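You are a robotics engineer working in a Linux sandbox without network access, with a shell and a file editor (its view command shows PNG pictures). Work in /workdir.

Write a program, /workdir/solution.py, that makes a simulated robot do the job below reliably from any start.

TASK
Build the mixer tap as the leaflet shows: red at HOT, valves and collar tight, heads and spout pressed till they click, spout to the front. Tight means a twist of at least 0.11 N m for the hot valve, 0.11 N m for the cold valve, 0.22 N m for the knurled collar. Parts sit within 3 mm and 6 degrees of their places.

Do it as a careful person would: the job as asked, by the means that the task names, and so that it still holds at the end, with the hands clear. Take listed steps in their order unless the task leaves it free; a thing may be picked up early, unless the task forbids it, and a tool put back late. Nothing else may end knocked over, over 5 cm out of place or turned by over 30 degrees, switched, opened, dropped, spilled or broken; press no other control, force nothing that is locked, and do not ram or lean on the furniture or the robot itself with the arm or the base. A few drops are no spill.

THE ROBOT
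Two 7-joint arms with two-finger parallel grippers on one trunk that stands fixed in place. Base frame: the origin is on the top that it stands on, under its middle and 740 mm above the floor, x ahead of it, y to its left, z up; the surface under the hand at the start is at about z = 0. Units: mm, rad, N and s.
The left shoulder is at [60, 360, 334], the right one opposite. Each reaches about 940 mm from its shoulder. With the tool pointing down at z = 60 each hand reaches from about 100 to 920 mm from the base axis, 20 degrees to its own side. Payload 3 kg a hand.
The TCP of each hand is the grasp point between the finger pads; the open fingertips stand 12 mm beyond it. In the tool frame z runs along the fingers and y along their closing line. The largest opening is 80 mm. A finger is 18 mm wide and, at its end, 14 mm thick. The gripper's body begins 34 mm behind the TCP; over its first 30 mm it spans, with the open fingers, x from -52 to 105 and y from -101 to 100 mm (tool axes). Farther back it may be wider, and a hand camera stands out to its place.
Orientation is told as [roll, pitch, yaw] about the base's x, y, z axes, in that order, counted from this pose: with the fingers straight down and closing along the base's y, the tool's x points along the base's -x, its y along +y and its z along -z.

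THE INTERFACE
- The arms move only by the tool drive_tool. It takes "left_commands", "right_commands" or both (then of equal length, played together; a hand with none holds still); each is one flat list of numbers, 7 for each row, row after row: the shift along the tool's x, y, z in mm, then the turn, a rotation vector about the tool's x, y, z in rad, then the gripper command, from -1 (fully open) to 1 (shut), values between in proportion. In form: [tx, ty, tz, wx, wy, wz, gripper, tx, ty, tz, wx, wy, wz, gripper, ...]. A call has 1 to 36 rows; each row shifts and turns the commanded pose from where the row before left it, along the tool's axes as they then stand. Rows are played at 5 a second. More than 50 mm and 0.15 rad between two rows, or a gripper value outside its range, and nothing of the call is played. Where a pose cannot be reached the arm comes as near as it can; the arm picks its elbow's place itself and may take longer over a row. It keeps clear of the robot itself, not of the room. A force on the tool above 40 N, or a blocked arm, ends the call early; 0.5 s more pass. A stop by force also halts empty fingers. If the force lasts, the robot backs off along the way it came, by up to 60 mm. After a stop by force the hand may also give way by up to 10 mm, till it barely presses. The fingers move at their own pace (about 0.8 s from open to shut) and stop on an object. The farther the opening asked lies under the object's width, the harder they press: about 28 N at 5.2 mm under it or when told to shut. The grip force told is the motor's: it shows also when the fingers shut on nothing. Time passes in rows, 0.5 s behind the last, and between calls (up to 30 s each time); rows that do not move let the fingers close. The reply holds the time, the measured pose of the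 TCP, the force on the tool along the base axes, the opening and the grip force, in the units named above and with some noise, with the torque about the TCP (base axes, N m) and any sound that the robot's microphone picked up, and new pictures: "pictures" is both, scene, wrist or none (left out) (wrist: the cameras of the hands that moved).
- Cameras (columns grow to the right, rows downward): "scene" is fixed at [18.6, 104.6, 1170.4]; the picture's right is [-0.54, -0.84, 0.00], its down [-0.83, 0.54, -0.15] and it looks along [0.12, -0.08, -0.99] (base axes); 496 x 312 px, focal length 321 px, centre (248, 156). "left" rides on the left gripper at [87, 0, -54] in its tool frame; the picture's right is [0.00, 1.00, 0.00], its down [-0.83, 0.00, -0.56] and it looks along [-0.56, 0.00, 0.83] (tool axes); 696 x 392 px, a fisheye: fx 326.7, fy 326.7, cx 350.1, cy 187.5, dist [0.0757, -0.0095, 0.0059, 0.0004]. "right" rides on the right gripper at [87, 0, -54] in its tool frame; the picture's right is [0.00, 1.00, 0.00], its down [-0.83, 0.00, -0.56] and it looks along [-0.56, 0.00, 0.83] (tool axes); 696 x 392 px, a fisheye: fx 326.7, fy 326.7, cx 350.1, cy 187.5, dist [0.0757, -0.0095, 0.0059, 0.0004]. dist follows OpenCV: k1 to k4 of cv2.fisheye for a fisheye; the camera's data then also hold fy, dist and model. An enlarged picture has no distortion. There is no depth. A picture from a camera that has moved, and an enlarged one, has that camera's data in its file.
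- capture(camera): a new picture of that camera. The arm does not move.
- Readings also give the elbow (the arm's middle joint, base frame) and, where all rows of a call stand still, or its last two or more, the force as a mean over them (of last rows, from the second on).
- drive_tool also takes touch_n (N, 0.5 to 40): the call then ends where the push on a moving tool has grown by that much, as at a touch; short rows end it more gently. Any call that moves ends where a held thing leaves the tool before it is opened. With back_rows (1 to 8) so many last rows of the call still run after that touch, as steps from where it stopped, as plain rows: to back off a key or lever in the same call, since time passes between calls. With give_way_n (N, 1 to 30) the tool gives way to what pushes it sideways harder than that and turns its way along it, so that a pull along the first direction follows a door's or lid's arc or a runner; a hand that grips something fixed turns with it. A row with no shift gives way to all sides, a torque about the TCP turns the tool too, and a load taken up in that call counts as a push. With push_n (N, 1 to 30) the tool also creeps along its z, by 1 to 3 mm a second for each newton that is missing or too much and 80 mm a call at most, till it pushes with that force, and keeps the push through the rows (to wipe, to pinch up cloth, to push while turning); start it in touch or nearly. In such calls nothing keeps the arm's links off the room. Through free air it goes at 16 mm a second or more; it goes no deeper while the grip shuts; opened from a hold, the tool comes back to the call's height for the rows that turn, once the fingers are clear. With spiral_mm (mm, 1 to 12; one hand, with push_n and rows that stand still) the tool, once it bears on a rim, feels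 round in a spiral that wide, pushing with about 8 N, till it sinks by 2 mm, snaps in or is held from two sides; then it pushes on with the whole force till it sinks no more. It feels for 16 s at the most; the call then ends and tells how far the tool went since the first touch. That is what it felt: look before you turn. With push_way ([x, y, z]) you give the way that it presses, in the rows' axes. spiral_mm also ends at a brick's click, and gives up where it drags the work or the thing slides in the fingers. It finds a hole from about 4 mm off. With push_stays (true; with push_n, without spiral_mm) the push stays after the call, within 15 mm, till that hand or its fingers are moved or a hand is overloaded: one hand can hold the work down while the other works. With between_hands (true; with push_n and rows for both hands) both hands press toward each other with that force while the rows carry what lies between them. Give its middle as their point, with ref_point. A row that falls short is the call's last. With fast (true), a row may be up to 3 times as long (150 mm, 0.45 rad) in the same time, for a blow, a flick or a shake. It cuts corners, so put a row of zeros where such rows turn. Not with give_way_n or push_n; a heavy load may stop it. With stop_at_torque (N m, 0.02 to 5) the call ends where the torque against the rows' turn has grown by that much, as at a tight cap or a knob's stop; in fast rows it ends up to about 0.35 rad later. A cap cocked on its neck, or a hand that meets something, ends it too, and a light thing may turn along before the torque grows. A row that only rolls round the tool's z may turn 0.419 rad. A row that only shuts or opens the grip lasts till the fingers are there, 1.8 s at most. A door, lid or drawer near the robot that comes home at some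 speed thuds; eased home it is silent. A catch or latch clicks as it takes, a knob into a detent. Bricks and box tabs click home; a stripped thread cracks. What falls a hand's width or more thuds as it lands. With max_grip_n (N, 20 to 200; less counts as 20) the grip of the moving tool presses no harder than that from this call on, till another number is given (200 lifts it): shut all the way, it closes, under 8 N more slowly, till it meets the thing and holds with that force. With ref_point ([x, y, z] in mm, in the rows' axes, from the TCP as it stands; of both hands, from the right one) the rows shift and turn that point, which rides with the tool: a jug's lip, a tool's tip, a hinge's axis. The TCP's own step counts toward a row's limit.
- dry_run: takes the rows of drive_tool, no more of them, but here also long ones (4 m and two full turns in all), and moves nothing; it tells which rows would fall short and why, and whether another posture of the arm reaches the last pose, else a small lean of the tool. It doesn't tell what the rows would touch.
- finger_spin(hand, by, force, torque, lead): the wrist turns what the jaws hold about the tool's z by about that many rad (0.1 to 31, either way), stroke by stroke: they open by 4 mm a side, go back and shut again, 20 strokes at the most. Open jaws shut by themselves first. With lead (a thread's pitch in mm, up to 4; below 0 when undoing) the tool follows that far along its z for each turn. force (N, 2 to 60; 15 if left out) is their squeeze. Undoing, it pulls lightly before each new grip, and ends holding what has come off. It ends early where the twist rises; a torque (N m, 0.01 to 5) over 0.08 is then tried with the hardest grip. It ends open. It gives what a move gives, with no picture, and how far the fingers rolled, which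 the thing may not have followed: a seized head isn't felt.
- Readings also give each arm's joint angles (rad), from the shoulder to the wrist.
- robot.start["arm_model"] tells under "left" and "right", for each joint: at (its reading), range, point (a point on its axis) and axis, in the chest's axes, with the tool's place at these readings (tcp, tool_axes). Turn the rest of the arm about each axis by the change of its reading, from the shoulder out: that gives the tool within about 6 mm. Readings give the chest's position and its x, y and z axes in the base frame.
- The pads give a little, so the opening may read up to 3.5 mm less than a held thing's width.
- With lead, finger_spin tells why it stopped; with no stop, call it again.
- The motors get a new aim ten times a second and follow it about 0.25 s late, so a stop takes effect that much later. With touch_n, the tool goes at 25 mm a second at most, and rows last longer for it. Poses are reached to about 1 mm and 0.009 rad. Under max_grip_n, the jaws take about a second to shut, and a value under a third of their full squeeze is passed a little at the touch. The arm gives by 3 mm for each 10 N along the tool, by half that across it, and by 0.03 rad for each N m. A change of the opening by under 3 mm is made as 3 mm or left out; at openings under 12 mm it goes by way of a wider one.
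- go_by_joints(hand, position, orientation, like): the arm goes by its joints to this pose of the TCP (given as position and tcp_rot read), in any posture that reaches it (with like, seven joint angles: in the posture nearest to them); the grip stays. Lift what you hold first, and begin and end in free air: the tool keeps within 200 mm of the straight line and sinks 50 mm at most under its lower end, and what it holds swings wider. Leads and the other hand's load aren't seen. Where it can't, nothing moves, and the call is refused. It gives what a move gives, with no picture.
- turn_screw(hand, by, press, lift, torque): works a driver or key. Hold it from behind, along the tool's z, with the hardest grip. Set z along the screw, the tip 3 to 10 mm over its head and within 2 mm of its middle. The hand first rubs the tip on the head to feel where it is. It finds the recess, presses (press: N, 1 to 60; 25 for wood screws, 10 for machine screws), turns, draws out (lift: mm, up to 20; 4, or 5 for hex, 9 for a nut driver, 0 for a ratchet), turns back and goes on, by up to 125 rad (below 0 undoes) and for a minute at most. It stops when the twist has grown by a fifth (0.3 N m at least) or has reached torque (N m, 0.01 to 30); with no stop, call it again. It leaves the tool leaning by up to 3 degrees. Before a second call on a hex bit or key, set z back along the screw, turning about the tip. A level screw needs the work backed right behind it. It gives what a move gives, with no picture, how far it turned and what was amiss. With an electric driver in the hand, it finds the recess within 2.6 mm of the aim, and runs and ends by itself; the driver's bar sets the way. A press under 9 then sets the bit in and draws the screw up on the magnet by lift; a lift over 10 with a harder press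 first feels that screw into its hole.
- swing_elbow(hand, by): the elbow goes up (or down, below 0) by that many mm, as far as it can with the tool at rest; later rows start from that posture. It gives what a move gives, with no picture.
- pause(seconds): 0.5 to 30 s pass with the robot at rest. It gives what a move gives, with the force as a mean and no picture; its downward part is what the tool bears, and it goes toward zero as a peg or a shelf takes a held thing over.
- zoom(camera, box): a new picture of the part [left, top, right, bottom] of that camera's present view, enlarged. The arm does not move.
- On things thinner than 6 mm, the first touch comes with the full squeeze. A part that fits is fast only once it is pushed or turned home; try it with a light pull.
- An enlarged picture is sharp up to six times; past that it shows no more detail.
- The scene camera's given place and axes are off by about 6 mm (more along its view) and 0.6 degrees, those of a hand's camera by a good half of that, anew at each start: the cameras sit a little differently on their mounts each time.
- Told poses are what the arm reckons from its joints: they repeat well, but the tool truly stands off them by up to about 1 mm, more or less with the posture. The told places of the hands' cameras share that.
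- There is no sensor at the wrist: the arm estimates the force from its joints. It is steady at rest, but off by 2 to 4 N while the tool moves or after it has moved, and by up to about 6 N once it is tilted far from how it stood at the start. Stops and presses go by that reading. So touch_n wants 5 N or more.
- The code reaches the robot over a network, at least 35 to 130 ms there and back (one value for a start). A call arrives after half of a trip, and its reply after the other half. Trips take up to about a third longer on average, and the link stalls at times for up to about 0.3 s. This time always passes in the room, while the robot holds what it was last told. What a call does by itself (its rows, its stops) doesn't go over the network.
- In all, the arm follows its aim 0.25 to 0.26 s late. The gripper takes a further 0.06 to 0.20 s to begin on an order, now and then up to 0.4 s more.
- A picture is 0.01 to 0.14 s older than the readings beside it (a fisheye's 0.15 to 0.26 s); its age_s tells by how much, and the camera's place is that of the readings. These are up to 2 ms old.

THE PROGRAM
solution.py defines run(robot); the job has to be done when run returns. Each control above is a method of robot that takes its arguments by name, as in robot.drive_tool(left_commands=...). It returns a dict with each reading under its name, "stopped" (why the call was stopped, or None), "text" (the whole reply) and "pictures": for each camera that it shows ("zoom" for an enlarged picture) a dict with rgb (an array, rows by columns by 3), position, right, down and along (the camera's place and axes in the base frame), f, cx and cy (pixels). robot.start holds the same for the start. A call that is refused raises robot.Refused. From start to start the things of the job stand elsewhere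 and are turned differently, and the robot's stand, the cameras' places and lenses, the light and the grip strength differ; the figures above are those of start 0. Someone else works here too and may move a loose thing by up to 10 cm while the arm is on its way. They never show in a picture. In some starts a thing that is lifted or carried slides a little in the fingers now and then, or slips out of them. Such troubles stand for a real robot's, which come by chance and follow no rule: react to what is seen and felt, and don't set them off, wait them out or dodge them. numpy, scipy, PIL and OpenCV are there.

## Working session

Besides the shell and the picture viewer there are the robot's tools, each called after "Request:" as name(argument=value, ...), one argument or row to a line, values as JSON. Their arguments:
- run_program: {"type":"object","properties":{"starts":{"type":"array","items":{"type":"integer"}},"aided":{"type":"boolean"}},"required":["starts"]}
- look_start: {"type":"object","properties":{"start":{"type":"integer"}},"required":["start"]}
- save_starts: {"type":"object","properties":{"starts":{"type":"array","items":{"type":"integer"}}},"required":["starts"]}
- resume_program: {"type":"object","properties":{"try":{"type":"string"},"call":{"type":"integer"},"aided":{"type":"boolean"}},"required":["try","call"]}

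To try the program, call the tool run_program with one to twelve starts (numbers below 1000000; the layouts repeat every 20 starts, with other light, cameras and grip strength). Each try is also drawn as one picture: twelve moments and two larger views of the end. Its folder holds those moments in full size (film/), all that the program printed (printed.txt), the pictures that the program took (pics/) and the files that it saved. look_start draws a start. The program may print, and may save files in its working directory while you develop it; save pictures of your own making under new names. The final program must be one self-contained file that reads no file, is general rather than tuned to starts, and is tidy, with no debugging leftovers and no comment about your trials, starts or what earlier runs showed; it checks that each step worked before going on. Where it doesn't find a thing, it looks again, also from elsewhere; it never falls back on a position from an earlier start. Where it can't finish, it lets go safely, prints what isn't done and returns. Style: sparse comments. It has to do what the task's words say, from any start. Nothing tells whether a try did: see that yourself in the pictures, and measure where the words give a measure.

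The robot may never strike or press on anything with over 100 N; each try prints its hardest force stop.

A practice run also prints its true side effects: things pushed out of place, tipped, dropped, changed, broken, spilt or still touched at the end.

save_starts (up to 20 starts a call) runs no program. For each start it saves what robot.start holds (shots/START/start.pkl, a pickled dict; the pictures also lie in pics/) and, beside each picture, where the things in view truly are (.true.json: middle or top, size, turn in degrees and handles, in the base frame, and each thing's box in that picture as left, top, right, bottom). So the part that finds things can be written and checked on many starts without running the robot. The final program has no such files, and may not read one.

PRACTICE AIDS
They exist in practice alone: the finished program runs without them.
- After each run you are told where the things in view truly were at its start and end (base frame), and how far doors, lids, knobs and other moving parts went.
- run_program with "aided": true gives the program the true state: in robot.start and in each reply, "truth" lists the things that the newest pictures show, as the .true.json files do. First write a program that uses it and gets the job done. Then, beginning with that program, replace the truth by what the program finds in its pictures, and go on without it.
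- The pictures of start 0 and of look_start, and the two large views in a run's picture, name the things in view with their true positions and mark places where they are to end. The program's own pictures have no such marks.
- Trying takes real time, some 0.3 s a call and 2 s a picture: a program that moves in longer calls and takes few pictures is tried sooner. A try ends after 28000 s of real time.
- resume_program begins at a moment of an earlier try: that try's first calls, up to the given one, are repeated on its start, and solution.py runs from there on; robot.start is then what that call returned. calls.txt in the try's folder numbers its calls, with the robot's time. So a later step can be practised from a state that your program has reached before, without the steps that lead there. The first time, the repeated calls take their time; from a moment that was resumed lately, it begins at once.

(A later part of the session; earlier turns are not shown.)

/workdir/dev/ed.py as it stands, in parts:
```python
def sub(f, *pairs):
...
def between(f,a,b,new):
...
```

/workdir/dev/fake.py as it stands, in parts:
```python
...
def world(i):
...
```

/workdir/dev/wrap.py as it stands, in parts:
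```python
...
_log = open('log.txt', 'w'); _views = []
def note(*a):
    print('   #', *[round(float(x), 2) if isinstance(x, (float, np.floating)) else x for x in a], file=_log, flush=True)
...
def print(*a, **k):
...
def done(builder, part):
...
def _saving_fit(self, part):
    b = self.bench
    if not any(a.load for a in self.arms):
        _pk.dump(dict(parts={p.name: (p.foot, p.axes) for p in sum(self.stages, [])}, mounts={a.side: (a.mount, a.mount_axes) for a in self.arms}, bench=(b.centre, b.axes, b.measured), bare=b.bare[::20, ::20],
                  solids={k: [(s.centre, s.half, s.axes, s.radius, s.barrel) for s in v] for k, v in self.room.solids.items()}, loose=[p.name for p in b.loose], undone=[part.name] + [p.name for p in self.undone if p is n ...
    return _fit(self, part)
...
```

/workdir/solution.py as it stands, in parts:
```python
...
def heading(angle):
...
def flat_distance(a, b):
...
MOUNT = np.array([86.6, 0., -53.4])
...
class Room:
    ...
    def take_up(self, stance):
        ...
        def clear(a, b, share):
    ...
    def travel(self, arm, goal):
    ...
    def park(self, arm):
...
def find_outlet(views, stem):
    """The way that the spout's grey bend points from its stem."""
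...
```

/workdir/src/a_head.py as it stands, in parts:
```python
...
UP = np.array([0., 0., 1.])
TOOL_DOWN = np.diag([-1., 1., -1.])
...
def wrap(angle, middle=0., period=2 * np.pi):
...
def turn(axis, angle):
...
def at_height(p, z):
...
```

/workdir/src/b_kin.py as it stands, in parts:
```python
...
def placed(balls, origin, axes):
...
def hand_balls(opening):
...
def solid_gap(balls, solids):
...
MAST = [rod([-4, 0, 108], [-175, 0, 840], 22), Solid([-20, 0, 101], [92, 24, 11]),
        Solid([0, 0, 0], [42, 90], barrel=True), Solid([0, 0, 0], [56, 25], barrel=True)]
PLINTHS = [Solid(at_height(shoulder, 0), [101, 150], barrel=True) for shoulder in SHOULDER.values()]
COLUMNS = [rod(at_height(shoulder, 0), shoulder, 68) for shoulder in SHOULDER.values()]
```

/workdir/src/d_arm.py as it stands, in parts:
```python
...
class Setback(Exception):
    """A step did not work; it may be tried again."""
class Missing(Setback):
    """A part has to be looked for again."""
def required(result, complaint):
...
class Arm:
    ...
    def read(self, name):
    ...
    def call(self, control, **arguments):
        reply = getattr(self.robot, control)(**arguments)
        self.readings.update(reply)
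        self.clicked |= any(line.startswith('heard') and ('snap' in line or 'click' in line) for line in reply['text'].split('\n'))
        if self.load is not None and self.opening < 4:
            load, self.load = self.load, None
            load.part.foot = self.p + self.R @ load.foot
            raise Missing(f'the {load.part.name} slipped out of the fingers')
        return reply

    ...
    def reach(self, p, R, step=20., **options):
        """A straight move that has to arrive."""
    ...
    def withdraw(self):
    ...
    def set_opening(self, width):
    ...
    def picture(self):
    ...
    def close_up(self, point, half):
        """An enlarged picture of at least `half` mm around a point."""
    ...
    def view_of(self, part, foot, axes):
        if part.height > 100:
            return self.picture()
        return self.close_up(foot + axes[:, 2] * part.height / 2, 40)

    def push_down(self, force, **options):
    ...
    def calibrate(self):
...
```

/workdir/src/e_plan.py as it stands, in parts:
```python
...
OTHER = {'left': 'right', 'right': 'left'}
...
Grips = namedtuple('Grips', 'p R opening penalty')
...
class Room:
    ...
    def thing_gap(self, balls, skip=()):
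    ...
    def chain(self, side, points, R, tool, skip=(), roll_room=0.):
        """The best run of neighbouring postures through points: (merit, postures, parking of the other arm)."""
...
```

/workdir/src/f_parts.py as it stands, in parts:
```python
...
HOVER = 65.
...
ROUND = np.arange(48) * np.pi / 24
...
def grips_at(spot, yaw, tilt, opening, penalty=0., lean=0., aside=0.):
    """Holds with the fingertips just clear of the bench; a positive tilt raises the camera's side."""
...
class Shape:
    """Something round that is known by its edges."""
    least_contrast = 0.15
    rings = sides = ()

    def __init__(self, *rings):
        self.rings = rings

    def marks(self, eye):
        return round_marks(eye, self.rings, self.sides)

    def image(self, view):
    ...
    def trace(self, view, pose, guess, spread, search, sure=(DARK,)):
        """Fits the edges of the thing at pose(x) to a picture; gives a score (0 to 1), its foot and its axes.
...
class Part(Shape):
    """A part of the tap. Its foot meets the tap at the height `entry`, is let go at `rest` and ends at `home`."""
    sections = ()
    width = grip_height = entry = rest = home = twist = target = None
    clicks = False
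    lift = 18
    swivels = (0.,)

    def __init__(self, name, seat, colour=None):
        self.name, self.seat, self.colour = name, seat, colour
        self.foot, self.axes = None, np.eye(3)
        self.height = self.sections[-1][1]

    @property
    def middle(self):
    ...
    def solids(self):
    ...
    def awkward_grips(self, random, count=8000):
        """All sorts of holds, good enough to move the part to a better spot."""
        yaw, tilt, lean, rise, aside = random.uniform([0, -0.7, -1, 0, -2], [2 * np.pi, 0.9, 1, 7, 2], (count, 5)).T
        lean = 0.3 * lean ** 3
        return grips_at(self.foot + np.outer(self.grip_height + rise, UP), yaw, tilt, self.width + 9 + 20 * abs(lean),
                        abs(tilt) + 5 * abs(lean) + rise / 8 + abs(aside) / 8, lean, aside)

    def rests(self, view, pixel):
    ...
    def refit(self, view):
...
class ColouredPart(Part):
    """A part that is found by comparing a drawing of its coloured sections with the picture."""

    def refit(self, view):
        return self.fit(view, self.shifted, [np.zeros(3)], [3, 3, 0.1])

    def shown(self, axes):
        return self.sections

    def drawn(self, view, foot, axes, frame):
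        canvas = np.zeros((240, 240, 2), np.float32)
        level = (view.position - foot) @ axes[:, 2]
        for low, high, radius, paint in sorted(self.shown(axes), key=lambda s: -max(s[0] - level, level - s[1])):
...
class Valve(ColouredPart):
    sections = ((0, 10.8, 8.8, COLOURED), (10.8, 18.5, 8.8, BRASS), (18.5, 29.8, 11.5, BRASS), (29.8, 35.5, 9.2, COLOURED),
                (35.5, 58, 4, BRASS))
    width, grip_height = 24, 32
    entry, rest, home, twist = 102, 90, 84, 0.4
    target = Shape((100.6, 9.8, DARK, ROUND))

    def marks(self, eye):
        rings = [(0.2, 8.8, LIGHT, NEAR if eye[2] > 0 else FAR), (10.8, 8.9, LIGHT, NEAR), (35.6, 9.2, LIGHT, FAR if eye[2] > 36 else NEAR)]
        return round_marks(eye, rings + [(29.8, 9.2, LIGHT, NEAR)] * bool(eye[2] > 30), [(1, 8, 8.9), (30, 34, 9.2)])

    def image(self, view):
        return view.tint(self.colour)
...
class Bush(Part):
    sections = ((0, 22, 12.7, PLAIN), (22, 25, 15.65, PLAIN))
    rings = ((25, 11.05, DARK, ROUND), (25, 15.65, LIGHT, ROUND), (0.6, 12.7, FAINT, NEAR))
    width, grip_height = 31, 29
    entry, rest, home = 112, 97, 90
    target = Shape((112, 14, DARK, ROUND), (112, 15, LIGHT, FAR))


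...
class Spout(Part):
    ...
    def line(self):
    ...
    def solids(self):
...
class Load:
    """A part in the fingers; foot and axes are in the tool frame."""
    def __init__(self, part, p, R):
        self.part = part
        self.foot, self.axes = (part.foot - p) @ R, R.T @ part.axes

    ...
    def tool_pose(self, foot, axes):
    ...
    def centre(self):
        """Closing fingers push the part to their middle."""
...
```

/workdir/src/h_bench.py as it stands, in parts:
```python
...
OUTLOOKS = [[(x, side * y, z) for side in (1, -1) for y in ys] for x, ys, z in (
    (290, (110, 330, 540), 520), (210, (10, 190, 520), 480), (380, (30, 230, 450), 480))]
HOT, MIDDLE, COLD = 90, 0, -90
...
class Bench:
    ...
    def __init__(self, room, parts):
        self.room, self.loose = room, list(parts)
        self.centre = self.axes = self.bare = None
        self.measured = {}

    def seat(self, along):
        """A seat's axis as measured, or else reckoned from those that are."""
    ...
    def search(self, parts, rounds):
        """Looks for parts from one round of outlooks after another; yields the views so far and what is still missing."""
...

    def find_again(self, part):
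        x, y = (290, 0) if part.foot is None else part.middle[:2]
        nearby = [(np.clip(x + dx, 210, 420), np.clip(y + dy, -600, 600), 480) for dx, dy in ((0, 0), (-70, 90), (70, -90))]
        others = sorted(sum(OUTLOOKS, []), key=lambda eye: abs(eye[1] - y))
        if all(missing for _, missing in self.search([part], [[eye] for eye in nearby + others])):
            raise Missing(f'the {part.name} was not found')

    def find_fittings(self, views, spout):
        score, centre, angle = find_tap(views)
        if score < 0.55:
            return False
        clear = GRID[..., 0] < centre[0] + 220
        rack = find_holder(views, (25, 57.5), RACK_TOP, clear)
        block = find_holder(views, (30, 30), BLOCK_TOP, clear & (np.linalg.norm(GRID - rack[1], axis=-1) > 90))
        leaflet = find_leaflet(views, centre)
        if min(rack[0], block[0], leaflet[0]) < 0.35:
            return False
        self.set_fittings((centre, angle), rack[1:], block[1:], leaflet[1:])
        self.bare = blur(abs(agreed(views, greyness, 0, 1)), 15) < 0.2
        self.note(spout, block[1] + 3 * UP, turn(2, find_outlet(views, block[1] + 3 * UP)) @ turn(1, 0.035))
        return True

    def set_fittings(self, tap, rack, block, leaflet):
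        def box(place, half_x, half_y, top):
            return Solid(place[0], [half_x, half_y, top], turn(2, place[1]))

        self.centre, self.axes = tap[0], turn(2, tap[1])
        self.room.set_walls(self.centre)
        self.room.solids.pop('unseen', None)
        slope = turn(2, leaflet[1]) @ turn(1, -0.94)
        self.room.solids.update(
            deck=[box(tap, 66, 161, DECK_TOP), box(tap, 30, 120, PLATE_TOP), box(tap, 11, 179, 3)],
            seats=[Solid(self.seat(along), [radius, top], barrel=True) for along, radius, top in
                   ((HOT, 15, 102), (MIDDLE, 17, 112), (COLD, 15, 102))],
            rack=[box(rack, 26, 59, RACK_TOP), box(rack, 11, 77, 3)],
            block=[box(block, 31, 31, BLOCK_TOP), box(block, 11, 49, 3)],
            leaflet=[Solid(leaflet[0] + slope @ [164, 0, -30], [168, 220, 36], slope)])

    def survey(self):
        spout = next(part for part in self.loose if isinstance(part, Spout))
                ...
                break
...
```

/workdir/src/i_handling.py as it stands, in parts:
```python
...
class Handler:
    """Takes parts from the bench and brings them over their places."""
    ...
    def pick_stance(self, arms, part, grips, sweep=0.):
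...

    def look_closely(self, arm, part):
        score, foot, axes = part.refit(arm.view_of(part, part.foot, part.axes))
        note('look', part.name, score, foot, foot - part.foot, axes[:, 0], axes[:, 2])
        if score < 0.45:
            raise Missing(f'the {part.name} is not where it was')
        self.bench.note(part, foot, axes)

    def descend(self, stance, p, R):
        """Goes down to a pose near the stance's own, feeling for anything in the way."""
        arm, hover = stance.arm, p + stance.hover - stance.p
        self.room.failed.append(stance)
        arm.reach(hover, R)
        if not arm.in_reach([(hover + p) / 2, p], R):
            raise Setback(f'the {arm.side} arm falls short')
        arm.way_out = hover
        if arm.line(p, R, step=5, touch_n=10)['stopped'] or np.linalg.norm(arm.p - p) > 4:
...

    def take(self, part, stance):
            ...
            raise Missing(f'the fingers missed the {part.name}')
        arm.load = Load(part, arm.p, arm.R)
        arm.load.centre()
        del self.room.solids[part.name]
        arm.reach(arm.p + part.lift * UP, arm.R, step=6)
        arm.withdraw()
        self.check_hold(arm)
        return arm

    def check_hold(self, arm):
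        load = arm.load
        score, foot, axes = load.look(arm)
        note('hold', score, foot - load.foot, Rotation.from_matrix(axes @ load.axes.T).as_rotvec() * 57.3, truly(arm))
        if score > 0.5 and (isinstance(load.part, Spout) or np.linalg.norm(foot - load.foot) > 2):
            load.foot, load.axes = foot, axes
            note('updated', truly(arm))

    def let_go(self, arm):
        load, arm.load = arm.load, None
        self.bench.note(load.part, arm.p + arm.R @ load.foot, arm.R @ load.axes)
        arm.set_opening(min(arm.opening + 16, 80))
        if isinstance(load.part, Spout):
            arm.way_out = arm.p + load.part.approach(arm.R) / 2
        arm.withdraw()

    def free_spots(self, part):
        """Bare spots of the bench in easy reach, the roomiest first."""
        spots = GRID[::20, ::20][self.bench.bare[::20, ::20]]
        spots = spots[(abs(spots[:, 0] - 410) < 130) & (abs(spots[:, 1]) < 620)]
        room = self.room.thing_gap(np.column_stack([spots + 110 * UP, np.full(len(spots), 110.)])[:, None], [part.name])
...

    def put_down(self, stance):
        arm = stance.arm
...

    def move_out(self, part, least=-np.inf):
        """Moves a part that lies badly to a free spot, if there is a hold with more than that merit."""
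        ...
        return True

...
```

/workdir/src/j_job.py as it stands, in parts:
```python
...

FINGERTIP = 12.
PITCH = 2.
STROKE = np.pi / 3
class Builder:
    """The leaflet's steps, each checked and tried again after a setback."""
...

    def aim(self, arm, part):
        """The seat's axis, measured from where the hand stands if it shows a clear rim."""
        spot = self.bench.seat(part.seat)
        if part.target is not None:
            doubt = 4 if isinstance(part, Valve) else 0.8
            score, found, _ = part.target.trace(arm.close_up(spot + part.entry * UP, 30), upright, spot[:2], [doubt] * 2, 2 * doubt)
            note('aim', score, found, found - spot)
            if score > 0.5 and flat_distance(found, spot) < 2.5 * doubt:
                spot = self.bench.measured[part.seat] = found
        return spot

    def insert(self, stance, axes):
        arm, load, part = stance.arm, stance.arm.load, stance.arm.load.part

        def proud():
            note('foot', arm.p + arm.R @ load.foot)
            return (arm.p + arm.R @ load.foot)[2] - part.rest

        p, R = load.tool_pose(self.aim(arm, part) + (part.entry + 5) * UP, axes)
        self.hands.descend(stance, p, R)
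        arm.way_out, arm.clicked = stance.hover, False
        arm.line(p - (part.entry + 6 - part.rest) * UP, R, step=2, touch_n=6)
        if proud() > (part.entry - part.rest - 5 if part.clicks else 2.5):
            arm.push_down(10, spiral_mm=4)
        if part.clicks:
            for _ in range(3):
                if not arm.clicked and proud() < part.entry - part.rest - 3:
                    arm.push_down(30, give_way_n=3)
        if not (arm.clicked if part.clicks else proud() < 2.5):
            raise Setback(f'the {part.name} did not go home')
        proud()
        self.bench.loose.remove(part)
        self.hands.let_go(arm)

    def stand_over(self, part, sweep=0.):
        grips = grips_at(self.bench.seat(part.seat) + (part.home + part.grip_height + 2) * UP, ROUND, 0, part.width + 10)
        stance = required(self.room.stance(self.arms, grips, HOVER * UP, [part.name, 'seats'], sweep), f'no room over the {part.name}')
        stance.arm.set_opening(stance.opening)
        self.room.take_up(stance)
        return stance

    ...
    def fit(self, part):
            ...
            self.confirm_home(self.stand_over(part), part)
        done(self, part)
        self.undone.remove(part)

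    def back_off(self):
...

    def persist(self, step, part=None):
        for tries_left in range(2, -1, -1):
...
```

View /workdir/tmp/a.png

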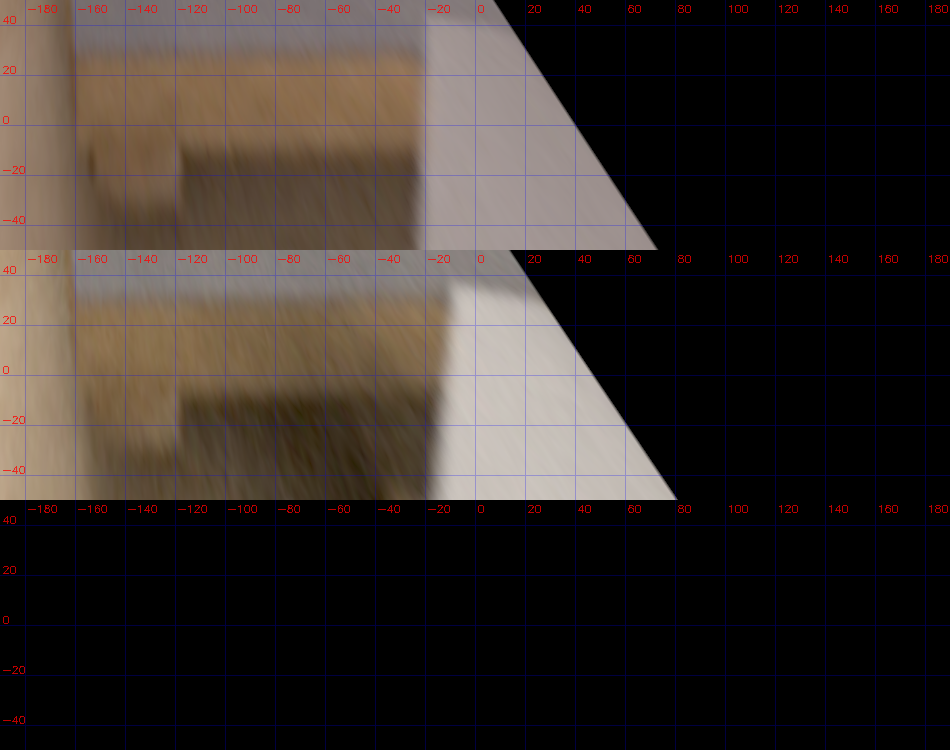

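```bash
cd /workdir/dev && cat > t_drag.py <<'E'
from fake import *
i=int(sys.argv[1]); word=sys.argv[2]; z=float(sys.argv[3])
room,b,parts=world(i); H=Handler(room,b)
for part in parts:
    if word in part.name: break
    if len(sys.argv)<5: b.note(part,b.seat(part.seat)+part.home*UP,turn(2,np.pi))
N=30000
yaw,tilt,lean,op=room.random.uniform([0,-.6,0,40],[2*np.pi,.7,.7,90],(N,4)).T; side=room.random.choice([-1,1],N); op=np.minimum(op,80)
R=turn(2,yaw)@TOOL_DOWN@turn(0,lean*side)@turn(1,tilt)
tip=np.stack([0*op,side*(op/2+7),0*op+12],1); p=at_height(part.middle,z)-np.einsum('nij,nj->ni',R,tip)
G=Grips(p,R,op,0*op); rise=HOVER*UP
hands=np.concatenate([placed(hand_balls(G.opening),G.p+s*rise,G.R) for s in (0,.15,.4,.7,1)],-2)
things,robot=room.thing_gap(hands,[part.name]),solid_gap(hands,MAST+PLINTHS+COLUMNS)-2
g=np.minimum(things,robot); seen=[]; print((R[:,2,1]*side).max())
for k in np.argsort(-g+5*lean+5*abs(tilt))[:3000]:
    if all(abs(wrap(yaw[k]-y))>.4 for y in seen) and len(seen)<4:
        seen.append(yaw[k]); why=min(((float(solid_gap(hands[k],v)),n) for n,v in room.solids.items() if n!=part.name))
        print(i,'yaw %.2f tilt %.2f lean %.2f op %d side %d things %.1f robot %.1f'%(yaw[k],tilt[k],lean[k],op[k],side[k],things[k],robot[k]),why[1],[(lambda c:c and round(float(c[0]),1))(room.chain(s,[G.p[k]+rise,G.p[k]],G.R[k],hand_balls(50)[-2:],[part.name])) for s in OTHER])
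E
python t_drag.py 0 collar 19; python t_drag.py 8 collar 19; python t_drag.py 8 collar 19 early
```

```text
-2.4441888134527724e-06
0 yaw 3.18 tilt 0.53 lean 0.01 op 68 side -1 things 9.3 robot 11.5 deck [-0.2, -0.6]
0 yaw 3.95 tilt 0.22 lean 0.61 op 77 side -1 things 10.6 robot 12.2 deck [-0.5, -0.3]
0 yaw 0.81 tilt -0.21 lean 0.67 op 80 side 1 things 10.8 robot 13.2 deck [-0.6, -0.3]
0 yaw 0.32 tilt -0.56 lean 0.14 op 79 side 1 things 9.8 robot 15.0 deck [-0.7, None]
-2.4441888134527724e-06
8 yaw 2.80 tilt -0.19 lean 0.38 op 80 side 1 things -6.1 robot -6.3 deck [None, None]
8 yaw 0.85 tilt 0.17 lean 0.07 op 69 side 1 things -10.2 robot -9.6 deck [-2.5, -1.1]
8 yaw 3.25 tilt -0.30 lean 0.16 op 80 side -1 things -8.0 robot -10.2 deck [None, None]
8 yaw 3.68 tilt 0.02 lean 0.17 op 77 side -1 things -17.3 robot -13.7 cold tap head [None, None]
-2.4441888134527724e-06
8 yaw 2.66 tilt -0.37 lean 0.52 op 79 side 1 things -3.8 robot -3.1 deck [None, None]
8 yaw 3.38 tilt -0.33 lean 0.37 op 80 side -1 things -5.0 robot -7.6 deck [-0.6, None]
8 yaw 0.85 tilt 0.17 lean 0.07 op 69 side 1 things -10.2 robot -9.6 deck [-2.5, -1.1]
8 yaw 3.98 tilt -0.13 lean 0.38 op 69 side -1 things -11.2 robot -13.4 seats [None, None]
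```

```bash
cd /workdir/dev && python - <<'E'
from ed import *
sub('d_arm.py','''        if self.load is not None and self.opening < 4:
''','''        if self.load is not None and self.opening < self.load.width - 5:
''',
'''        if part.height > 100:
            return self.picture()
''','''        if part.height > 100:
            return self.picture()
''')
sub('f_parts.py','''    least_contrast = 0.15
    rings''','''    least_contrast, least_score = 0.15, 0.33
    rings''',
'''    lift = 18
''','''    lift, leeway = 18, 7
''',
'''        yaw, tilt, lean, rise, aside = random.uniform([0, -0.7, -1, 0, -2], [2 * np.pi, 0.9, 1, 7, 2], (count, 5)).T
        lean = 0.3 * lean ** 3
        return grips_at(self.foot + np.outer(self.grip_height + rise, UP), yaw, tilt, self.width + 9 + 20 * abs(lean),
                        abs(tilt) + 5 * abs(lean) + rise / 8 + abs(aside) / 8, lean, aside)
''','''        yaw, tilt, lean, rise = random.uniform([0, -0.7, -1, 0], [2 * np.pi, 0.9, 1, self.leeway], (count, 4)).T
        lean = 0.15 * lean ** 3
        spots = self.foot + np.outer(self.grip_height + rise - self.width / 2 * abs(lean), UP)
        return grips_at(spots, yaw, tilt, self.width + 9 + 20 * abs(lean), abs(tilt) + 5 * abs(lean) + rise / 8, lean)
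''',
'''its coloured sections with the picture."""

''','''its coloured sections with the picture."""
    least_score = 0.5

''',
'''    width, grip_height = 24, 32
''','''    width, grip_height, leeway = 24, 32, 4
''',
'''    width, grip_height = 31, 29
''','''    width, grip_height, leeway = 31, 29, 3
''',
'''        self.part = part
        self.foot, self.axes = (part''','''        self.part, self.width, self.origin = part, 0., None
        self.foot, self.axes = (part''')
between('h_bench.py','''        self.centre = self.axes = self.bare = None''','    def note(','''        self.spout = next(part for part in parts if isinstance(part, Spout))
        self.centre = self.axes = self.block = self.bare = None

    def seat(self, along):
        return self.centre + self.axes[:, 1] * along

''')
between('h_bench.py','    def find_again(','        nearby =','''    def find_spout(self, views):
        """The spout leans toward its outlet in the block."""
        outlet = find_outlet(views, self.block + 3 * UP)
        self.note(self.spout, self.block + 3 * UP - 1.5 * heading(outlet), turn(2, outlet) @ turn(1, 0.04))

    def find_again(self, part):
        if part is self.spout:
            return self.find_spout(next(self.search([], OUTLOOKS))[0])
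        x, y = (290, 0) if part.foot is None else part.middle[:2]
''')
sub('h_bench.py','def find_fittings(self, views, spout):','def find_fittings(self, views):',
'''        self.note(spout, block[1] + 3 * UP, turn(2, find_outlet(views, block[1] + 3 * UP)) @ turn(1, 0.035))
''','''        self.find_spout(views)
''','self.centre, self.axes = tap[0], turn(2, tap[1])','self.centre, self.axes, self.block = tap[0], turn(2, tap[1]), block[0]')
between('h_bench.py','    def survey(',None,'''    def measure_seat(self, along, rim, top):
        """A seat's axis, from close above it."""
        spot, tools = self.seat(along), turn(2, ROUND[::2]) @ TOOL_DOWN @ turn(1, 0.45)
        for away in (150, 175, 200):
            grips = grips_at(spot + (top + away) * UP - tools @ MOUNT, ROUND[::2], 0.45, 80)
            stance = required(self.room.stance(self.room.arms.values(), grips, 0 * UP), 'no hand gets over the tap')
            self.room.take_up(stance)
            score, found, _ = rim.trace(stance.arm.close_up(spot + top * UP, 30), upright, spot[:2], [4, 4], 8)
            note('seat', score, found, found - spot)
            if score > 0.55:
                return found
            self.room.failed.append(stance)
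        raise Setback('a seat of the tap was not found')

    def measure_seats(self):
        hot, middle, cold = (self.measure_seat(along, kind.target, kind.entry) for along, kind in ((HOT, Valve), (MIDDLE, Bush), (COLD, Valve)))
        if abs(flat_distance(hot, cold) - (HOT - COLD)) > 4 or flat_distance(middle, (hot + cold) / 2) > 3:
            raise Setback("the tap's seats were not made out")
        self.centre, self.axes = (hot + middle + cold) / 3, turn(2, np.arctan2(cold[0] - hot[0], hot[1] - cold[1]))

    def survey(self):
        for views, missing in self.search([part for part in self.loose if part is not self.spout], OUTLOOKS):
            if (self.centre is not None or self.find_fittings(views)) and not missing:
                break
        if self.centre is None:
            raise Setback('the tap and its holders were not found')
''')
between('i_handling.py','    def look_closely(','    def descend(','''    def look_closely(self, arm, part):
        view, expected = arm.view_of(part, part.foot, part.axes), part.foot
        for _ in range(3):
            score, foot, axes = part.refit(view)
            note('look', part.name, score, foot, foot - part.foot, axes[:, 0], axes[:, 2])
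            if score < part.least_score:
                raise Missing(f'the {part.name} is not where it was')
            shift = flat_distance(foot, part.foot)
            self.bench.note(part, foot, axes)
            if shift < 3.5:
                break
        if flat_distance(part.foot, expected) > 8:
            raise Setback(f'the {part.name} has moved')

''')
between('i_handling.py','''        arm.load = Load(part, arm.p, arm.R)''','    def check_hold(','''        arm.load = Load(part, arm.p, arm.R)
        arm.load.centre()
        arm.load.width, arm.load.origin = arm.opening, stance
        del self.room.solids[part.name]
        try:
            self.lift(arm)
        except Setback:
            if arm.load:
                self.let_go(arm)
            raise
        arm.withdraw()
        self.check_hold(arm)
        return arm

    def lift(self, arm):
        """Lifts the held part clear. The spout catches on its block's rim, so it is eased out."""
        part = arm.load.part
        top = arm.p[2] + part.lift
        if not isinstance(part, Spout):
            return arm.reach(at_height(arm.p, top), arm.R, step=4, touch_n=20)
        for nudge in ((-2, 0), (-2, 0), (0, 2), (2, -4), (2, 2)):
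            arm.line(arm.p + part.axes[:, :2] @ nudge, arm.R)
            if not arm.line(at_height(arm.p, top), arm.R, step=2, touch_n=18, give_way_n=2)['stopped']:
                return None
            arm.line(arm.p - UP, arm.R)
        raise Setback('the spout sticks in its block')

''')
between('i_handling.py','    def put_down(','    def move_out(','''    def lower(self, stance, p, R, depth, slack):
        """Feels the held part down to a pose over the last `depth` mm, searching if it stays more than `slack` short."""
        arm = stance.arm
        self.descend(stance._replace(p=stance.p + depth * UP), p + depth * UP, R)
        arm.line(p - 2 * UP, R, step=2, touch_n=6)
        if arm.p[2] - p[2] > slack:
            arm.push_down(10, spiral_mm=4)

    def put_down(self, stance):
        self.room.take_up(stance)
        self.lower(stance, stance.p - 3 * UP, stance.R, 12, np.inf)
        self.let_go(stance.arm)

    def put_back(self, arm):
        part, stance = arm.load.part, arm.load.origin
        self.room.travel(arm, stance.posture)
        self.lower(stance, *arm.load.tool_pose(part.foot, part.axes), part.lift, 10)
        self.let_go(arm)

''')
between('j_job.py','    def aim(','    def stand_over(','''    def aim(self, arm, part):
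        """The seat's axis, measured anew from where the hand stands if it shows a clear rim."""
        spot = self.bench.seat(part.seat)
        if part.target is not None:
            score, found, _ = part.target.trace(arm.close_up(spot + part.entry * UP, 30), upright, spot[:2], [1, 1], 2.5)
            note('aim', score, found, found - spot)
            if score > 0.6 and flat_distance(found, spot) < 2.5:
                return (spot + 2 * found) / 3
        return spot

    def insert(self, stance, axes):
        arm, part = stance.arm, stance.arm.load.part
        p, R = arm.load.tool_pose(self.aim(arm, part) + part.rest * UP, axes)
        depth = part.entry - part.rest
        slack = depth - 5 if part.clicks else 4
        arm.clicked = False
        self.hands.lower(stance, p, R, depth + 6, slack)
        note('short', arm.p - p)
        for _ in range(3):
            if part.clicks and not arm.clicked and arm.p[2] - p[2] < slack + 2:
                arm.push_down(30, give_way_n=3)
        if part.clicks and not arm.clicked and arm.p[2] - p[2] < 5:
            arm.line(arm.p - 16 * UP, arm.R, step=1, touch_n=34)
        if not (arm.clicked if part.clicks else arm.p[2] - p[2] < slack):
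            raise Setback(f'the {part.name} did not go home')
        self.bench.loose.remove(part)
        self.hands.let_go(arm)

    def face_front(self, spout):
        """Checks from close by that the outlet points to the front, and turns it there if not."""
        front = self.bench.axes @ turn(2, np.pi)
        for _ in range(4):
            stances = (self.hands.pick_stance(self.arms, spout, grips) for grips in spout.grips())
            stance = required(max(filter(None, stances), key=lambda s: s.merit - np.linalg.norm(s.hover - s.arm.p) / 100, default=None),
                              'no hand can get at the fitted spout')
            arm, hold = stance.arm, Load(spout, stance.p, stance.R)
            arm.set_opening(stance.opening)
            self.room.take_up(stance)
            self.hands.look_closely(arm, spout)
            if abs(spout.axes[:, 0] @ front[:, 1]) < 0.03:
                return
            self.hands.descend(stance, *hold.tool_pose(spout.foot, spout.axes))
            arm.set_opening(0)
            arm.line(arm.p, turn(2, -np.arcsin(spout.axes[:, 0] @ front[:, 1])) @ arm.R, rest=2)
            arm.set_opening(stance.opening)
            arm.withdraw()
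            self.bench.note(spout, spout.foot, front)
        raise Setback('the spout does not point to the front')

''')
sub('j_job.py','''        done(self, part)
''','''        if isinstance(part, Spout):
            self.face_front(part)
        done(self, part)
''')
between('j_job.py','    def persist(',None,'''    def persist(self, step, *part):
        for tries_left in range(TRIES - 1, -1, -1):
            try:
                self.back_off()
                if tries_left % 3 == 0:
                    self.empty_hands()
                return step(*part)
            except (Setback, self.robot.Refused) as setback:
                note('SETBACK', setback)
                if isinstance(setback, Missing) and part[0] in self.bench.loose:
                    self.room.solids.pop(part[0].name, None)
                if not tries_left:
                    raise

    def empty_hands(self):
        for arm in self.arms:
            if arm.load:
                self.hands.put_back(arm)

    def build(self):
        for arm in self.arms:
            arm.calibrate()
        self.persist(self.bench.survey)
        self.persist(self.bench.measure_seats)
        for stage in self.stages:
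            for part in sorted(stage, key=lambda part: not part.stands):
                self.persist(self.fit, part)

    def stand_clear(self):
        self.empty_hands()
        for arm in self.arms:
            self.room.park(arm)


def run(robot):
    builder = Builder(robot)
    try:
        builder.build()
    except (Setback, robot.Refused) as setback:
        print(f'Stopped: {setback}. Not fitted: {", ".join(part.name for part in builder.undone)}.')
    try:
        builder.persist(builder.stand_clear)
    except (Setback, robot.Refused) as setback:
        print(f'The hands are not parked: {setback}.')
''')
sub('j_job.py','FINGERTIP = 12.\n','TRIES = 9\nFINGERTIP = 12.\n')
for f in ('wrap.py','res.py'):
    s=open(f).read().replace('b.measured','b.block'); open(f,'w').write(s)
E
cd .. && sh dev/mk.sh && python -m pyflakes solution.py 2>/dev/null | head; python -c "import ast;ast.parse(open('solution.py').read())"
```

```text
(no output)
```

Request:
run_program(
  starts=[1,3,5,7,8,9,11,12,13,14,15,18],
  aided=true,
)

```text
start 1: the program ran to its end; ended at 2749 s after 3369 calls; force stops 0; side effects: none; picture: runs/031_start1/film.png
truly, at the start (base frame, mm): valve shroud middle [223.0, 540.0, 22.0], turned -171.0 degrees; valve shroud middle [175.0, 674.0, 22.0], turned 5.0 degrees; spout bush middle [394.0, 243.0, 13.0], turned -30.0 degrees; hot valve middle [299.0, 621.0, 11.0], turned 109.0 degrees; hot tap head middle [369.0, -164.0, 16.0], turned -91.0 degrees; cold valve middle [315.0, 463.0, 33.0], turned -90.0 degrees; knurled collar middle [95.0, 51.0, 10.0], turned -73.0 degrees; swan neck spout middle [317.0, -50.0, 115.0], turned -90.0 degrees; leaflet middle [588.0, 275.0, 133.0], turned -93.0 degrees
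truly, at the end (base frame, mm): valve shroud middle [223.0, 540.0, 22.0], turned -171.0 degrees; valve shroud middle [574.0, 571.0, 20.0], turned 66.0 degrees; spout bush middle [394.0, 243.0, 13.0], turned -30.0 degrees; hot valve middle [275.0, 290.0, 113.0], turned -64.0 degrees; hot tap head middle [369.0, -164.0, 16.0], turned -91.0 degrees; cold valve middle [275.0, 110.0, 113.0], turned -158.0 degrees; cold tap head middle [143.0, -167.0, 16.0], turned 18.0 degrees; knurled collar middle [95.0, 51.0, 10.0], turned -73.0 degrees; swan neck spout middle [317.0, -50.0, 115.0], turned -90.0 degrees
Stopped: the hot shroud was not found. Not fitted: hot shroud, cold shroud, hot head, cold head, bush, collar, spout.

start 3: the program ran to its end; ended at 328 s after 257 calls; force stops 0; side effects: none; picture: runs/031_start3/film.png
truly, at the start (base frame, mm): valve shroud middle [416.0, 249.0, 22.0], turned -103.0 degrees; valve shroud middle [420.0, 374.0, 22.0], turned 26.0 degrees; spout bush middle [125.0, 577.0, 13.0], turned -53.0 degrees; hot valve middle [315.0, 518.0, 33.0], turned -90.0 degrees; hot tap head middle [311.0, -173.0, 16.0], turned -98.0 degrees; cold valve middle [329.0, 398.0, 12.0], turned 39.0 degrees; cold tap head middle [195.0, -134.0, 16.0], turned 166.0 degrees; knurled collar middle [108.0, -18.0, 10.0], turned -129.0 degrees; swan neck spout middle [317.0, -50.0, 115.0], turned -90.0 degrees; leaflet middle [578.0, 194.0, 133.0], turned -94.0 degrees
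truly, at the end (base frame, mm): valve shroud middle [416.0, 249.0, 22.0], turned -103.0 degrees; valve shroud middle [420.0, 374.0, 22.0], turned 26.0 degrees; spout bush middle [125.0, 577.0, 13.0], turned -53.0 degrees; hot valve middle [315.0, 518.0, 33.0], turned -90.0 degrees; hot tap head middle [311.0, -173.0, 16.0], turned -98.0 degrees; cold valve middle [329.0, 398.0, 12.0], turned 39.0 degrees; cold tap head middle [195.0, -134.0, 16.0], turned 166.0 degrees; knurled collar middle [108.0, -18.0, 10.0], turned -129.0 degrees; swan neck spout middle [317.0, -50.0, 115.0], turned -90.0 degrees
Stopped: a seat of the tap was not found. Not fitted: hot valve, cold valve, hot shroud, cold shroud, hot head, cold head, bush, collar, spout.

start 5: the program ran to its end; ended at 3712 s after 4173 calls; force stops 0; side effects: none; picture: runs/031_start5/film.png
truly, at the start (base frame, mm): valve shroud middle [68.0, 150.0, 22.0], turned -160.0 degrees; valve shroud middle [412.0, 377.0, 22.0], turned -7.0 degrees; spout bush middle [490.0, 432.0, 13.0], turned -74.0 degrees; hot valve middle [254.0, 569.0, 11.0], turned -175.0 degrees; hot tap head middle [381.0, -260.0, 16.0], turned -114.0 degrees; cold valve middle [315.0, 363.0, 33.0], turned -90.0 degrees; cold tap head middle [268.0, -223.0, 16.0], turned -55.0 degrees; knurled collar middle [125.0, -97.0, 10.0], turned -106.0 degrees; swan neck spout middle [317.0, -150.0, 115.0], turned -90.0 degrees; leaflet middle [544.0, 96.0, 133.0], turned -85.0 degrees; thread tape reel middle [740.0, -410.0, 8.0], turned -90.0 degrees
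truly, at the end (base frame, mm): valve shroud middle [275.0, 11.0, 104.0], turned -176.0 degrees; valve shroud middle [276.0, 190.0, 104.0], turned -41.0 degrees; spout bush middle [275.0, 100.0, 103.0], turned -125.0 degrees; hot tap head middle [275.0, 190.0, 143.0], turned -130.0 degrees; cold tap head middle [275.0, 10.0, 143.0], turned 151.0 degrees; knurled collar middle [195.0, -114.0, 10.0], turned 25.0 degrees; swan neck spout middle [317.0, -150.0, 115.0], turned -90.0 degrees
Stopped: the collar was not found. Not fitted: collar, spout.

start 7: the program ran to its end; ended at 1233 s after 760 calls; force stops 0; side effects: none; picture: runs/031_start7/film.png
truly, at the start (base frame, mm): valve shroud middle [371.0, 166.0, 22.0], turned 5.0 degrees; valve shroud middle [149.0, 253.0, 22.0], turned -2.0 degrees; spout bush middle [110.0, 122.0, 13.0], turned -8.0 degrees; hot valve middle [315.0, 418.0, 33.0], turned -90.0 degrees; hot tap head middle [431.0, -225.0, 16.0], turned -89.0 degrees; cold valve middle [315.0, 363.0, 33.0], turned -90.0 degrees; cold tap head middle [134.0, -128.0, 16.0], turned -127.0 degrees; knurled collar middle [161.0, 11.0, 10.0], turned -90.0 degrees; swan neck spout middle [317.0, -150.0, 115.0], turned -90.0 degrees; leaflet middle [543.0, 196.0, 133.0], turned -86.0 degrees; thread tape reel middle [740.0, -410.0, 8.0], turned -90.0 degrees
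truly, at the end (base frame, mm): valve shroud middle [276.0, 190.0, 104.0], turned -9.0 degrees; valve shroud middle [276.0, 10.0, 104.0], turned -122.0 degrees; spout bush middle [275.0, 100.0, 102.0], turned -53.0 degrees; hot valve middle [275.0, 190.0, 113.0], turned -104.0 degrees; hot tap head middle [275.0, 190.0, 143.0], turned -103.0 degrees; cold valve middle [275.0, 10.0, 113.0], turned -111.0 degrees; cold tap head middle [275.0, 10.0, 143.0], turned -144.0 degrees; knurled collar middle [275.0, 100.0, 109.0], turned 9.0 degrees; swan neck spout middle [216.0, 100.0, 195.0], turned -90.0 degrees

start 8: the program ran to its end; ended at 498 s after 351 calls; force stops 0; side effects: none; picture: runs/031_start8/film.png
truly, at the start (base frame, mm): valve shroud middle [206.0, 161.0, 22.0], turned 167.0 degrees; valve shroud middle [60.0, -102.0, 22.0], turned 144.0 degrees; spout bush middle [415.0, -68.0, 13.0], turned -124.0 degrees; hot valve middle [315.0, 118.0, 33.0], turned -90.0 degrees; hot tap head middle [358.0, -571.0, 16.0], turned -51.0 degrees; cold valve middle [306.0, -29.0, 11.0], turned 95.0 degrees; cold tap head middle [267.0, -551.0, 16.0], turned -105.0 degrees; knurled collar middle [185.0, -334.0, 10.0], turned -56.0 degrees; swan neck spout middle [317.0, -450.0, 115.0], turned -90.0 degrees; leaflet middle [609.0, -101.0, 133.0], turned -78.0 degrees
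truly, at the end (base frame, mm): valve shroud middle [206.0, 161.0, 22.0], turned 167.0 degrees; valve shroud middle [60.0, -102.0, 22.0], turned 144.0 degrees; spout bush middle [415.0, -68.0, 13.0], turned -124.0 degrees; hot valve middle [275.0, -110.0, 113.0], turned -104.0 degrees; hot tap head middle [358.0, -571.0, 16.0], turned -51.0 degrees; cold valve middle [306.0, -29.0, 11.0], turned 95.0 degrees; cold tap head middle [267.0, -551.0, 16.0], turned -105.0 degrees; knurled collar middle [185.0, -334.0, 10.0], turned -56.0 degrees; swan neck spout middle [317.0, -450.0, 115.0], turned -90.0 degrees
Stopped: no hand can get at the cold valve. Not fitted: cold valve, hot shroud, cold shroud, hot head, cold head, bush, collar, spout.

start 9: the program ran to its end; ended at 1766 s after 1097 calls; force stops 0; side effects: none; picture: runs/031_start9/film.png
truly, at the start (base frame, mm): valve shroud middle [420.0, 509.0, 22.0], turned 150.0 degrees; valve shroud middle [188.0, 248.0, 22.0], turned 68.0 degrees; spout bush middle [230.0, 472.0, 13.0], turned -71.0 degrees; hot valve middle [432.0, 603.0, 11.0], turned 81.0 degrees; hot tap head middle [454.0, -111.0, 16.0], turned 149.0 degrees; cold valve middle [315.0, 463.0, 33.0], turned -90.0 degrees; cold tap head middle [182.0, -153.0, 16.0], turned -88.0 degrees; knurled collar middle [114.0, 73.0, 10.0], turned -117.0 degrees; swan neck spout middle [317.0, -50.0, 115.0], turned -90.0 degrees; leaflet middle [559.0, 233.0, 133.0], turned -91.0 degrees
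truly, at the end (base frame, mm): valve shroud middle [275.0, 110.0, 104.0], turned 86.0 degrees; valve shroud middle [276.0, 290.0, 104.0], turned 0.0 degrees; spout bush middle [275.0, 200.0, 103.0], turned -160.0 degrees; hot tap head middle [275.0, 290.0, 143.0], turned -179.0 degrees; cold tap head middle [275.0, 110.0, 143.0], turned -138.0 degrees; knurled collar middle [275.0, 200.0, 109.0], turned -56.0 degrees; swan neck spout middle [216.0, 199.0, 195.0], turned -89.0 degrees

start 11: the program ran to its end; ended at 1443 s after 932 calls; force stops 0; side effects: none; picture: runs/031_start11/film.png
truly, at the start (base frame, mm): valve shroud middle [391.0, 424.0, 22.0], turned -35.0 degrees; valve shroud middle [188.0, 137.0, 22.0], turned 74.0 degrees; spout bush middle [374.0, 196.0, 13.0], turned -87.0 degrees; hot valve middle [311.0, 382.0, 11.0], turned -110.0 degrees; hot tap head middle [310.0, -333.0, 16.0], turned -98.0 degrees; cold valve middle [315.0, 263.0, 33.0], turned -90.0 degrees; cold tap head middle [222.0, -330.0, 16.0], turned -120.0 degrees; knurled collar middle [174.0, -141.0, 10.0], turned -93.0 degrees; swan neck spout middle [317.0, -250.0, 115.0], turned -90.0 degrees; leaflet middle [589.0, 78.0, 133.0], turned -105.0 degrees; thread tape reel middle [740.0, -510.0, 8.0], turned -90.0 degrees
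truly, at the end (base frame, mm): valve shroud middle [276.0, -91.0, 104.0], turned -49.0 degrees; valve shroud middle [274.0, 91.0, 104.0], turned -110.0 degrees; spout bush middle [275.0, 0.0, 103.0], turned -149.0 degrees; hot valve middle [275.0, 90.0, 113.0], turned 33.0 degrees; hot tap head middle [275.0, 90.0, 143.0], turned -113.0 degrees; cold valve middle [275.0, -90.0, 113.0], turned 112.0 degrees; cold tap head middle [275.0, -90.0, 143.0], turned 92.0 degrees; knurled collar middle [275.0, 0.0, 109.0], turned -42.0 degrees; swan neck spout middle [216.0, 0.0, 195.0], turned -90.0 degrees

start 12: the program ran to its end; ended at 1595 s after 1006 calls; force stops 0; side effects: none; picture: runs/031_start12/film.png
truly, at the start (base frame, mm): valve shroud middle [430.0, 220.0, 22.0], turned -117.0 degrees; valve shroud middle [364.0, 133.0, 22.0], turned 157.0 degrees; spout bush middle [104.0, 209.0, 13.0], turned -149.0 degrees; hot valve middle [315.0, 418.0, 33.0], turned -90.0 degrees; hot tap head middle [324.0, -260.0, 16.0], turned -81.0 degrees; cold valve middle [315.0, 363.0, 33.0], turned -90.0 degrees; cold tap head middle [188.0, -241.0, 16.0], turned -117.0 degrees; knurled collar middle [101.0, -9.0, 10.0], turned -122.0 degrees; swan neck spout middle [317.0, -150.0, 115.0], turned -90.0 degrees; leaflet middle [614.0, 35.0, 133.0], turned -102.0 degrees
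truly, at the end (base frame, mm): valve shroud middle [275.0, 11.0, 104.0], turned -131.0 degrees; valve shroud middle [274.0, 191.0, 104.0], turned 141.0 degrees; spout bush middle [275.0, 100.0, 102.0], turned -146.0 degrees; hot valve middle [275.0, 190.0, 113.0], turned -102.0 degrees; hot tap head middle [275.0, 190.0, 143.0], turned -96.0 degrees; cold valve middle [275.0, 10.0, 113.0], turned -113.0 degrees; cold tap head middle [275.0, 10.0, 143.0], turned -146.0 degrees; knurled collar middle [275.0, 100.0, 109.0], turned -154.0 degrees; swan neck spout middle [216.0, 91.0, 195.0], turned -81.0 degrees

start 13: the program ran to its end; ended at 1427 s after 909 calls; force stops 0; side effects: none; picture: runs/031_start13/film.png
truly, at the start (base frame, mm): valve shroud middle [245.0, 552.0, 22.0], turned -76.0 degrees; valve shroud middle [87.0, 543.0, 22.0], turned 107.0 degrees; spout bush middle [363.0, 349.0, 13.0], turned 179.0 degrees; hot valve middle [315.0, 518.0, 33.0], turned -90.0 degrees; hot tap head middle [299.0, -127.0, 16.0], turned -62.0 degrees; cold valve middle [307.0, 397.0, 11.0], turned 156.0 degrees; cold tap head middle [143.0, -13.0, 16.0], turned 12.0 degrees; knurled collar middle [172.0, 59.0, 10.0], turned -106.0 degrees; swan neck spout middle [317.0, -50.0, 115.0], turned -90.0 degrees; leaflet middle [573.0, 358.0, 133.0], turned -93.0 degrees
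truly, at the end (base frame, mm): valve shroud middle [275.0, 291.0, 104.0], turned 50.0 degrees; valve shroud middle [275.0, 111.0, 104.0], turned -13.0 degrees; spout bush middle [275.0, 200.0, 103.0], turned 136.0 degrees; hot tap head middle [275.0, 290.0, 143.0], turned 14.0 degrees; cold tap head middle [275.0, 110.0, 143.0], turned -121.0 degrees; knurled collar middle [275.0, 200.0, 109.0], turned 123.0 degrees; swan neck spout middle [216.0, 200.0, 195.0], turned -89.0 degrees

start 14: the program ran to its end; ended at 284 s after 214 calls; force stops 0; side effects: none; picture: runs/031_start14/film.png
truly, at the start (base frame, mm): valve shroud middle [401.0, 421.0, 22.0], turned 81.0 degrees; valve shroud middle [197.0, 425.0, 22.0], turned -98.0 degrees; spout bush middle [236.0, 546.0, 13.0], turned -168.0 degrees; hot valve middle [315.0, 518.0, 33.0], turned -90.0 degrees; hot tap head middle [304.0, -143.0, 16.0], turned -105.0 degrees; cold valve middle [395.0, 359.0, 11.0], turned -113.0 degrees; cold tap head middle [149.0, -135.0, 16.0], turned -72.0 degrees; knurled collar middle [187.0, 96.0, 10.0], turned -81.0 degrees; swan neck spout middle [317.0, -50.0, 115.0], turned -90.0 degrees; leaflet middle [546.0, 373.0, 133.0], turned -91.0 degrees
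truly, at the end (base frame, mm): valve shroud middle [401.0, 421.0, 22.0], turned 81.0 degrees; valve shroud middle [197.0, 425.0, 22.0], turned -98.0 degrees; spout bush middle [236.0, 546.0, 13.0], turned -168.0 degrees; hot valve middle [315.0, 518.0, 33.0], turned -90.0 degrees; hot tap head middle [304.0, -143.0, 16.0], turned -105.0 degrees; cold valve middle [395.0, 359.0, 11.0], turned -113.0 degrees; cold tap head middle [149.0, -135.0, 16.0], turned -72.0 degrees; knurled collar middle [187.0, 96.0, 10.0], turned -81.0 degrees; swan neck spout middle [317.0, -50.0, 115.0], turned -90.0 degrees
Stopped: a seat of the tap was not found. Not fitted: hot valve, cold valve, hot shroud, cold shroud, hot head, cold head, bush, collar, spout.

start 15: the program ran to its end; ended at 211 s after 198 calls; force stops 0; side effects: none; picture: runs/031_start15/film.png
truly, at the start (base frame, mm): valve shroud middle [427.0, 92.0, 22.0], turned -115.0 degrees; valve shroud middle [411.0, 399.0, 22.0], turned -109.0 degrees; spout bush middle [100.0, 218.0, 13.0], turned 76.0 degrees; hot valve middle [315.0, 418.0, 33.0], turned -90.0 degrees; hot tap head middle [356.0, -255.0, 16.0], turned -62.0 degrees; cold valve middle [333.0, 289.0, 11.0], turned 23.0 degrees; cold tap head middle [182.0, -235.0, 16.0], turned -80.0 degrees; knurled collar middle [108.0, -24.0, 10.0], turned -123.0 degrees; swan neck spout middle [317.0, -150.0, 115.0], turned -90.0 degrees; leaflet middle [622.0, 111.0, 133.0], turned -87.0 degrees; thread tape reel middle [740.0, -410.0, 8.0], turned -90.0 degrees
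truly, at the end (base frame, mm): valve shroud middle [427.0, 92.0, 22.0], turned -115.0 degrees; valve shroud middle [411.0, 399.0, 22.0], turned -109.0 degrees; spout bush middle [100.0, 218.0, 13.0], turned 76.0 degrees; hot valve middle [315.0, 418.0, 33.0], turned -90.0 degrees; hot tap head middle [356.0, -255.0, 16.0], turned -62.0 degrees; cold valve middle [333.0, 289.0, 11.0], turned 23.0 degrees; cold tap head middle [182.0, -235.0, 16.0], turned -80.0 degrees; knurled collar middle [108.0, -24.0, 10.0], turned -123.0 degrees; swan neck spout middle [317.0, -150.0, 115.0], turned -90.0 degrees
Stopped: a seat of the tap was not found. Not fitted: hot valve, cold valve, hot shroud, cold shroud, hot head, cold head, bush, collar, spout.

start 18: the program ran to its end; ended at 437 s after 339 calls; force stops 0; side effects: none; picture: runs/031_start18/film.png
truly, at the start (base frame, mm): valve shroud middle [200.0, -1.0, 22.0], turned -100.0 degrees; valve shroud middle [69.0, 141.0, 22.0], turned -74.0 degrees; spout bush middle [378.0, 151.0, 13.0], turned 1.0 degrees; hot valve middle [232.0, 161.0, 11.0], turned -95.0 degrees; hot tap head middle [326.0, -527.0, 16.0], turned -71.0 degrees; cold valve middle [315.0, 63.0, 33.0], turned -90.0 degrees; cold tap head middle [249.0, -539.0, 16.0], turned -105.0 degrees; knurled collar middle [200.0, -450.0, 10.0], turned -61.0 degrees; swan neck spout middle [317.0, -450.0, 115.0], turned -90.0 degrees; leaflet middle [570.0, -207.0, 133.0], turned -104.0 degrees
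truly, at the end (base frame, mm): valve shroud middle [200.0, -1.0, 22.0], turned -100.0 degrees; valve shroud middle [69.0, 141.0, 22.0], turned -74.0 degrees; spout bush middle [378.0, 151.0, 13.0], turned 1.0 degrees; hot valve middle [232.0, 161.0, 11.0], turned -95.0 degrees; hot tap head middle [326.0, -527.0, 16.0], turned -71.0 degrees; cold valve middle [315.0, 63.0, 33.0], turned -90.0 degrees; cold tap head middle [249.0, -539.0, 16.0], turned -105.0 degrees; knurled collar middle [200.0, -450.0, 10.0], turned -61.0 degrees; swan neck spout middle [317.0, -450.0, 115.0], turned -90.0 degrees
Stopped: a seat of the tap was not found. Not fitted: hot valve, cold valve, hot shroud, cold shroud, hot head, cold head, bush, collar, spout.
```

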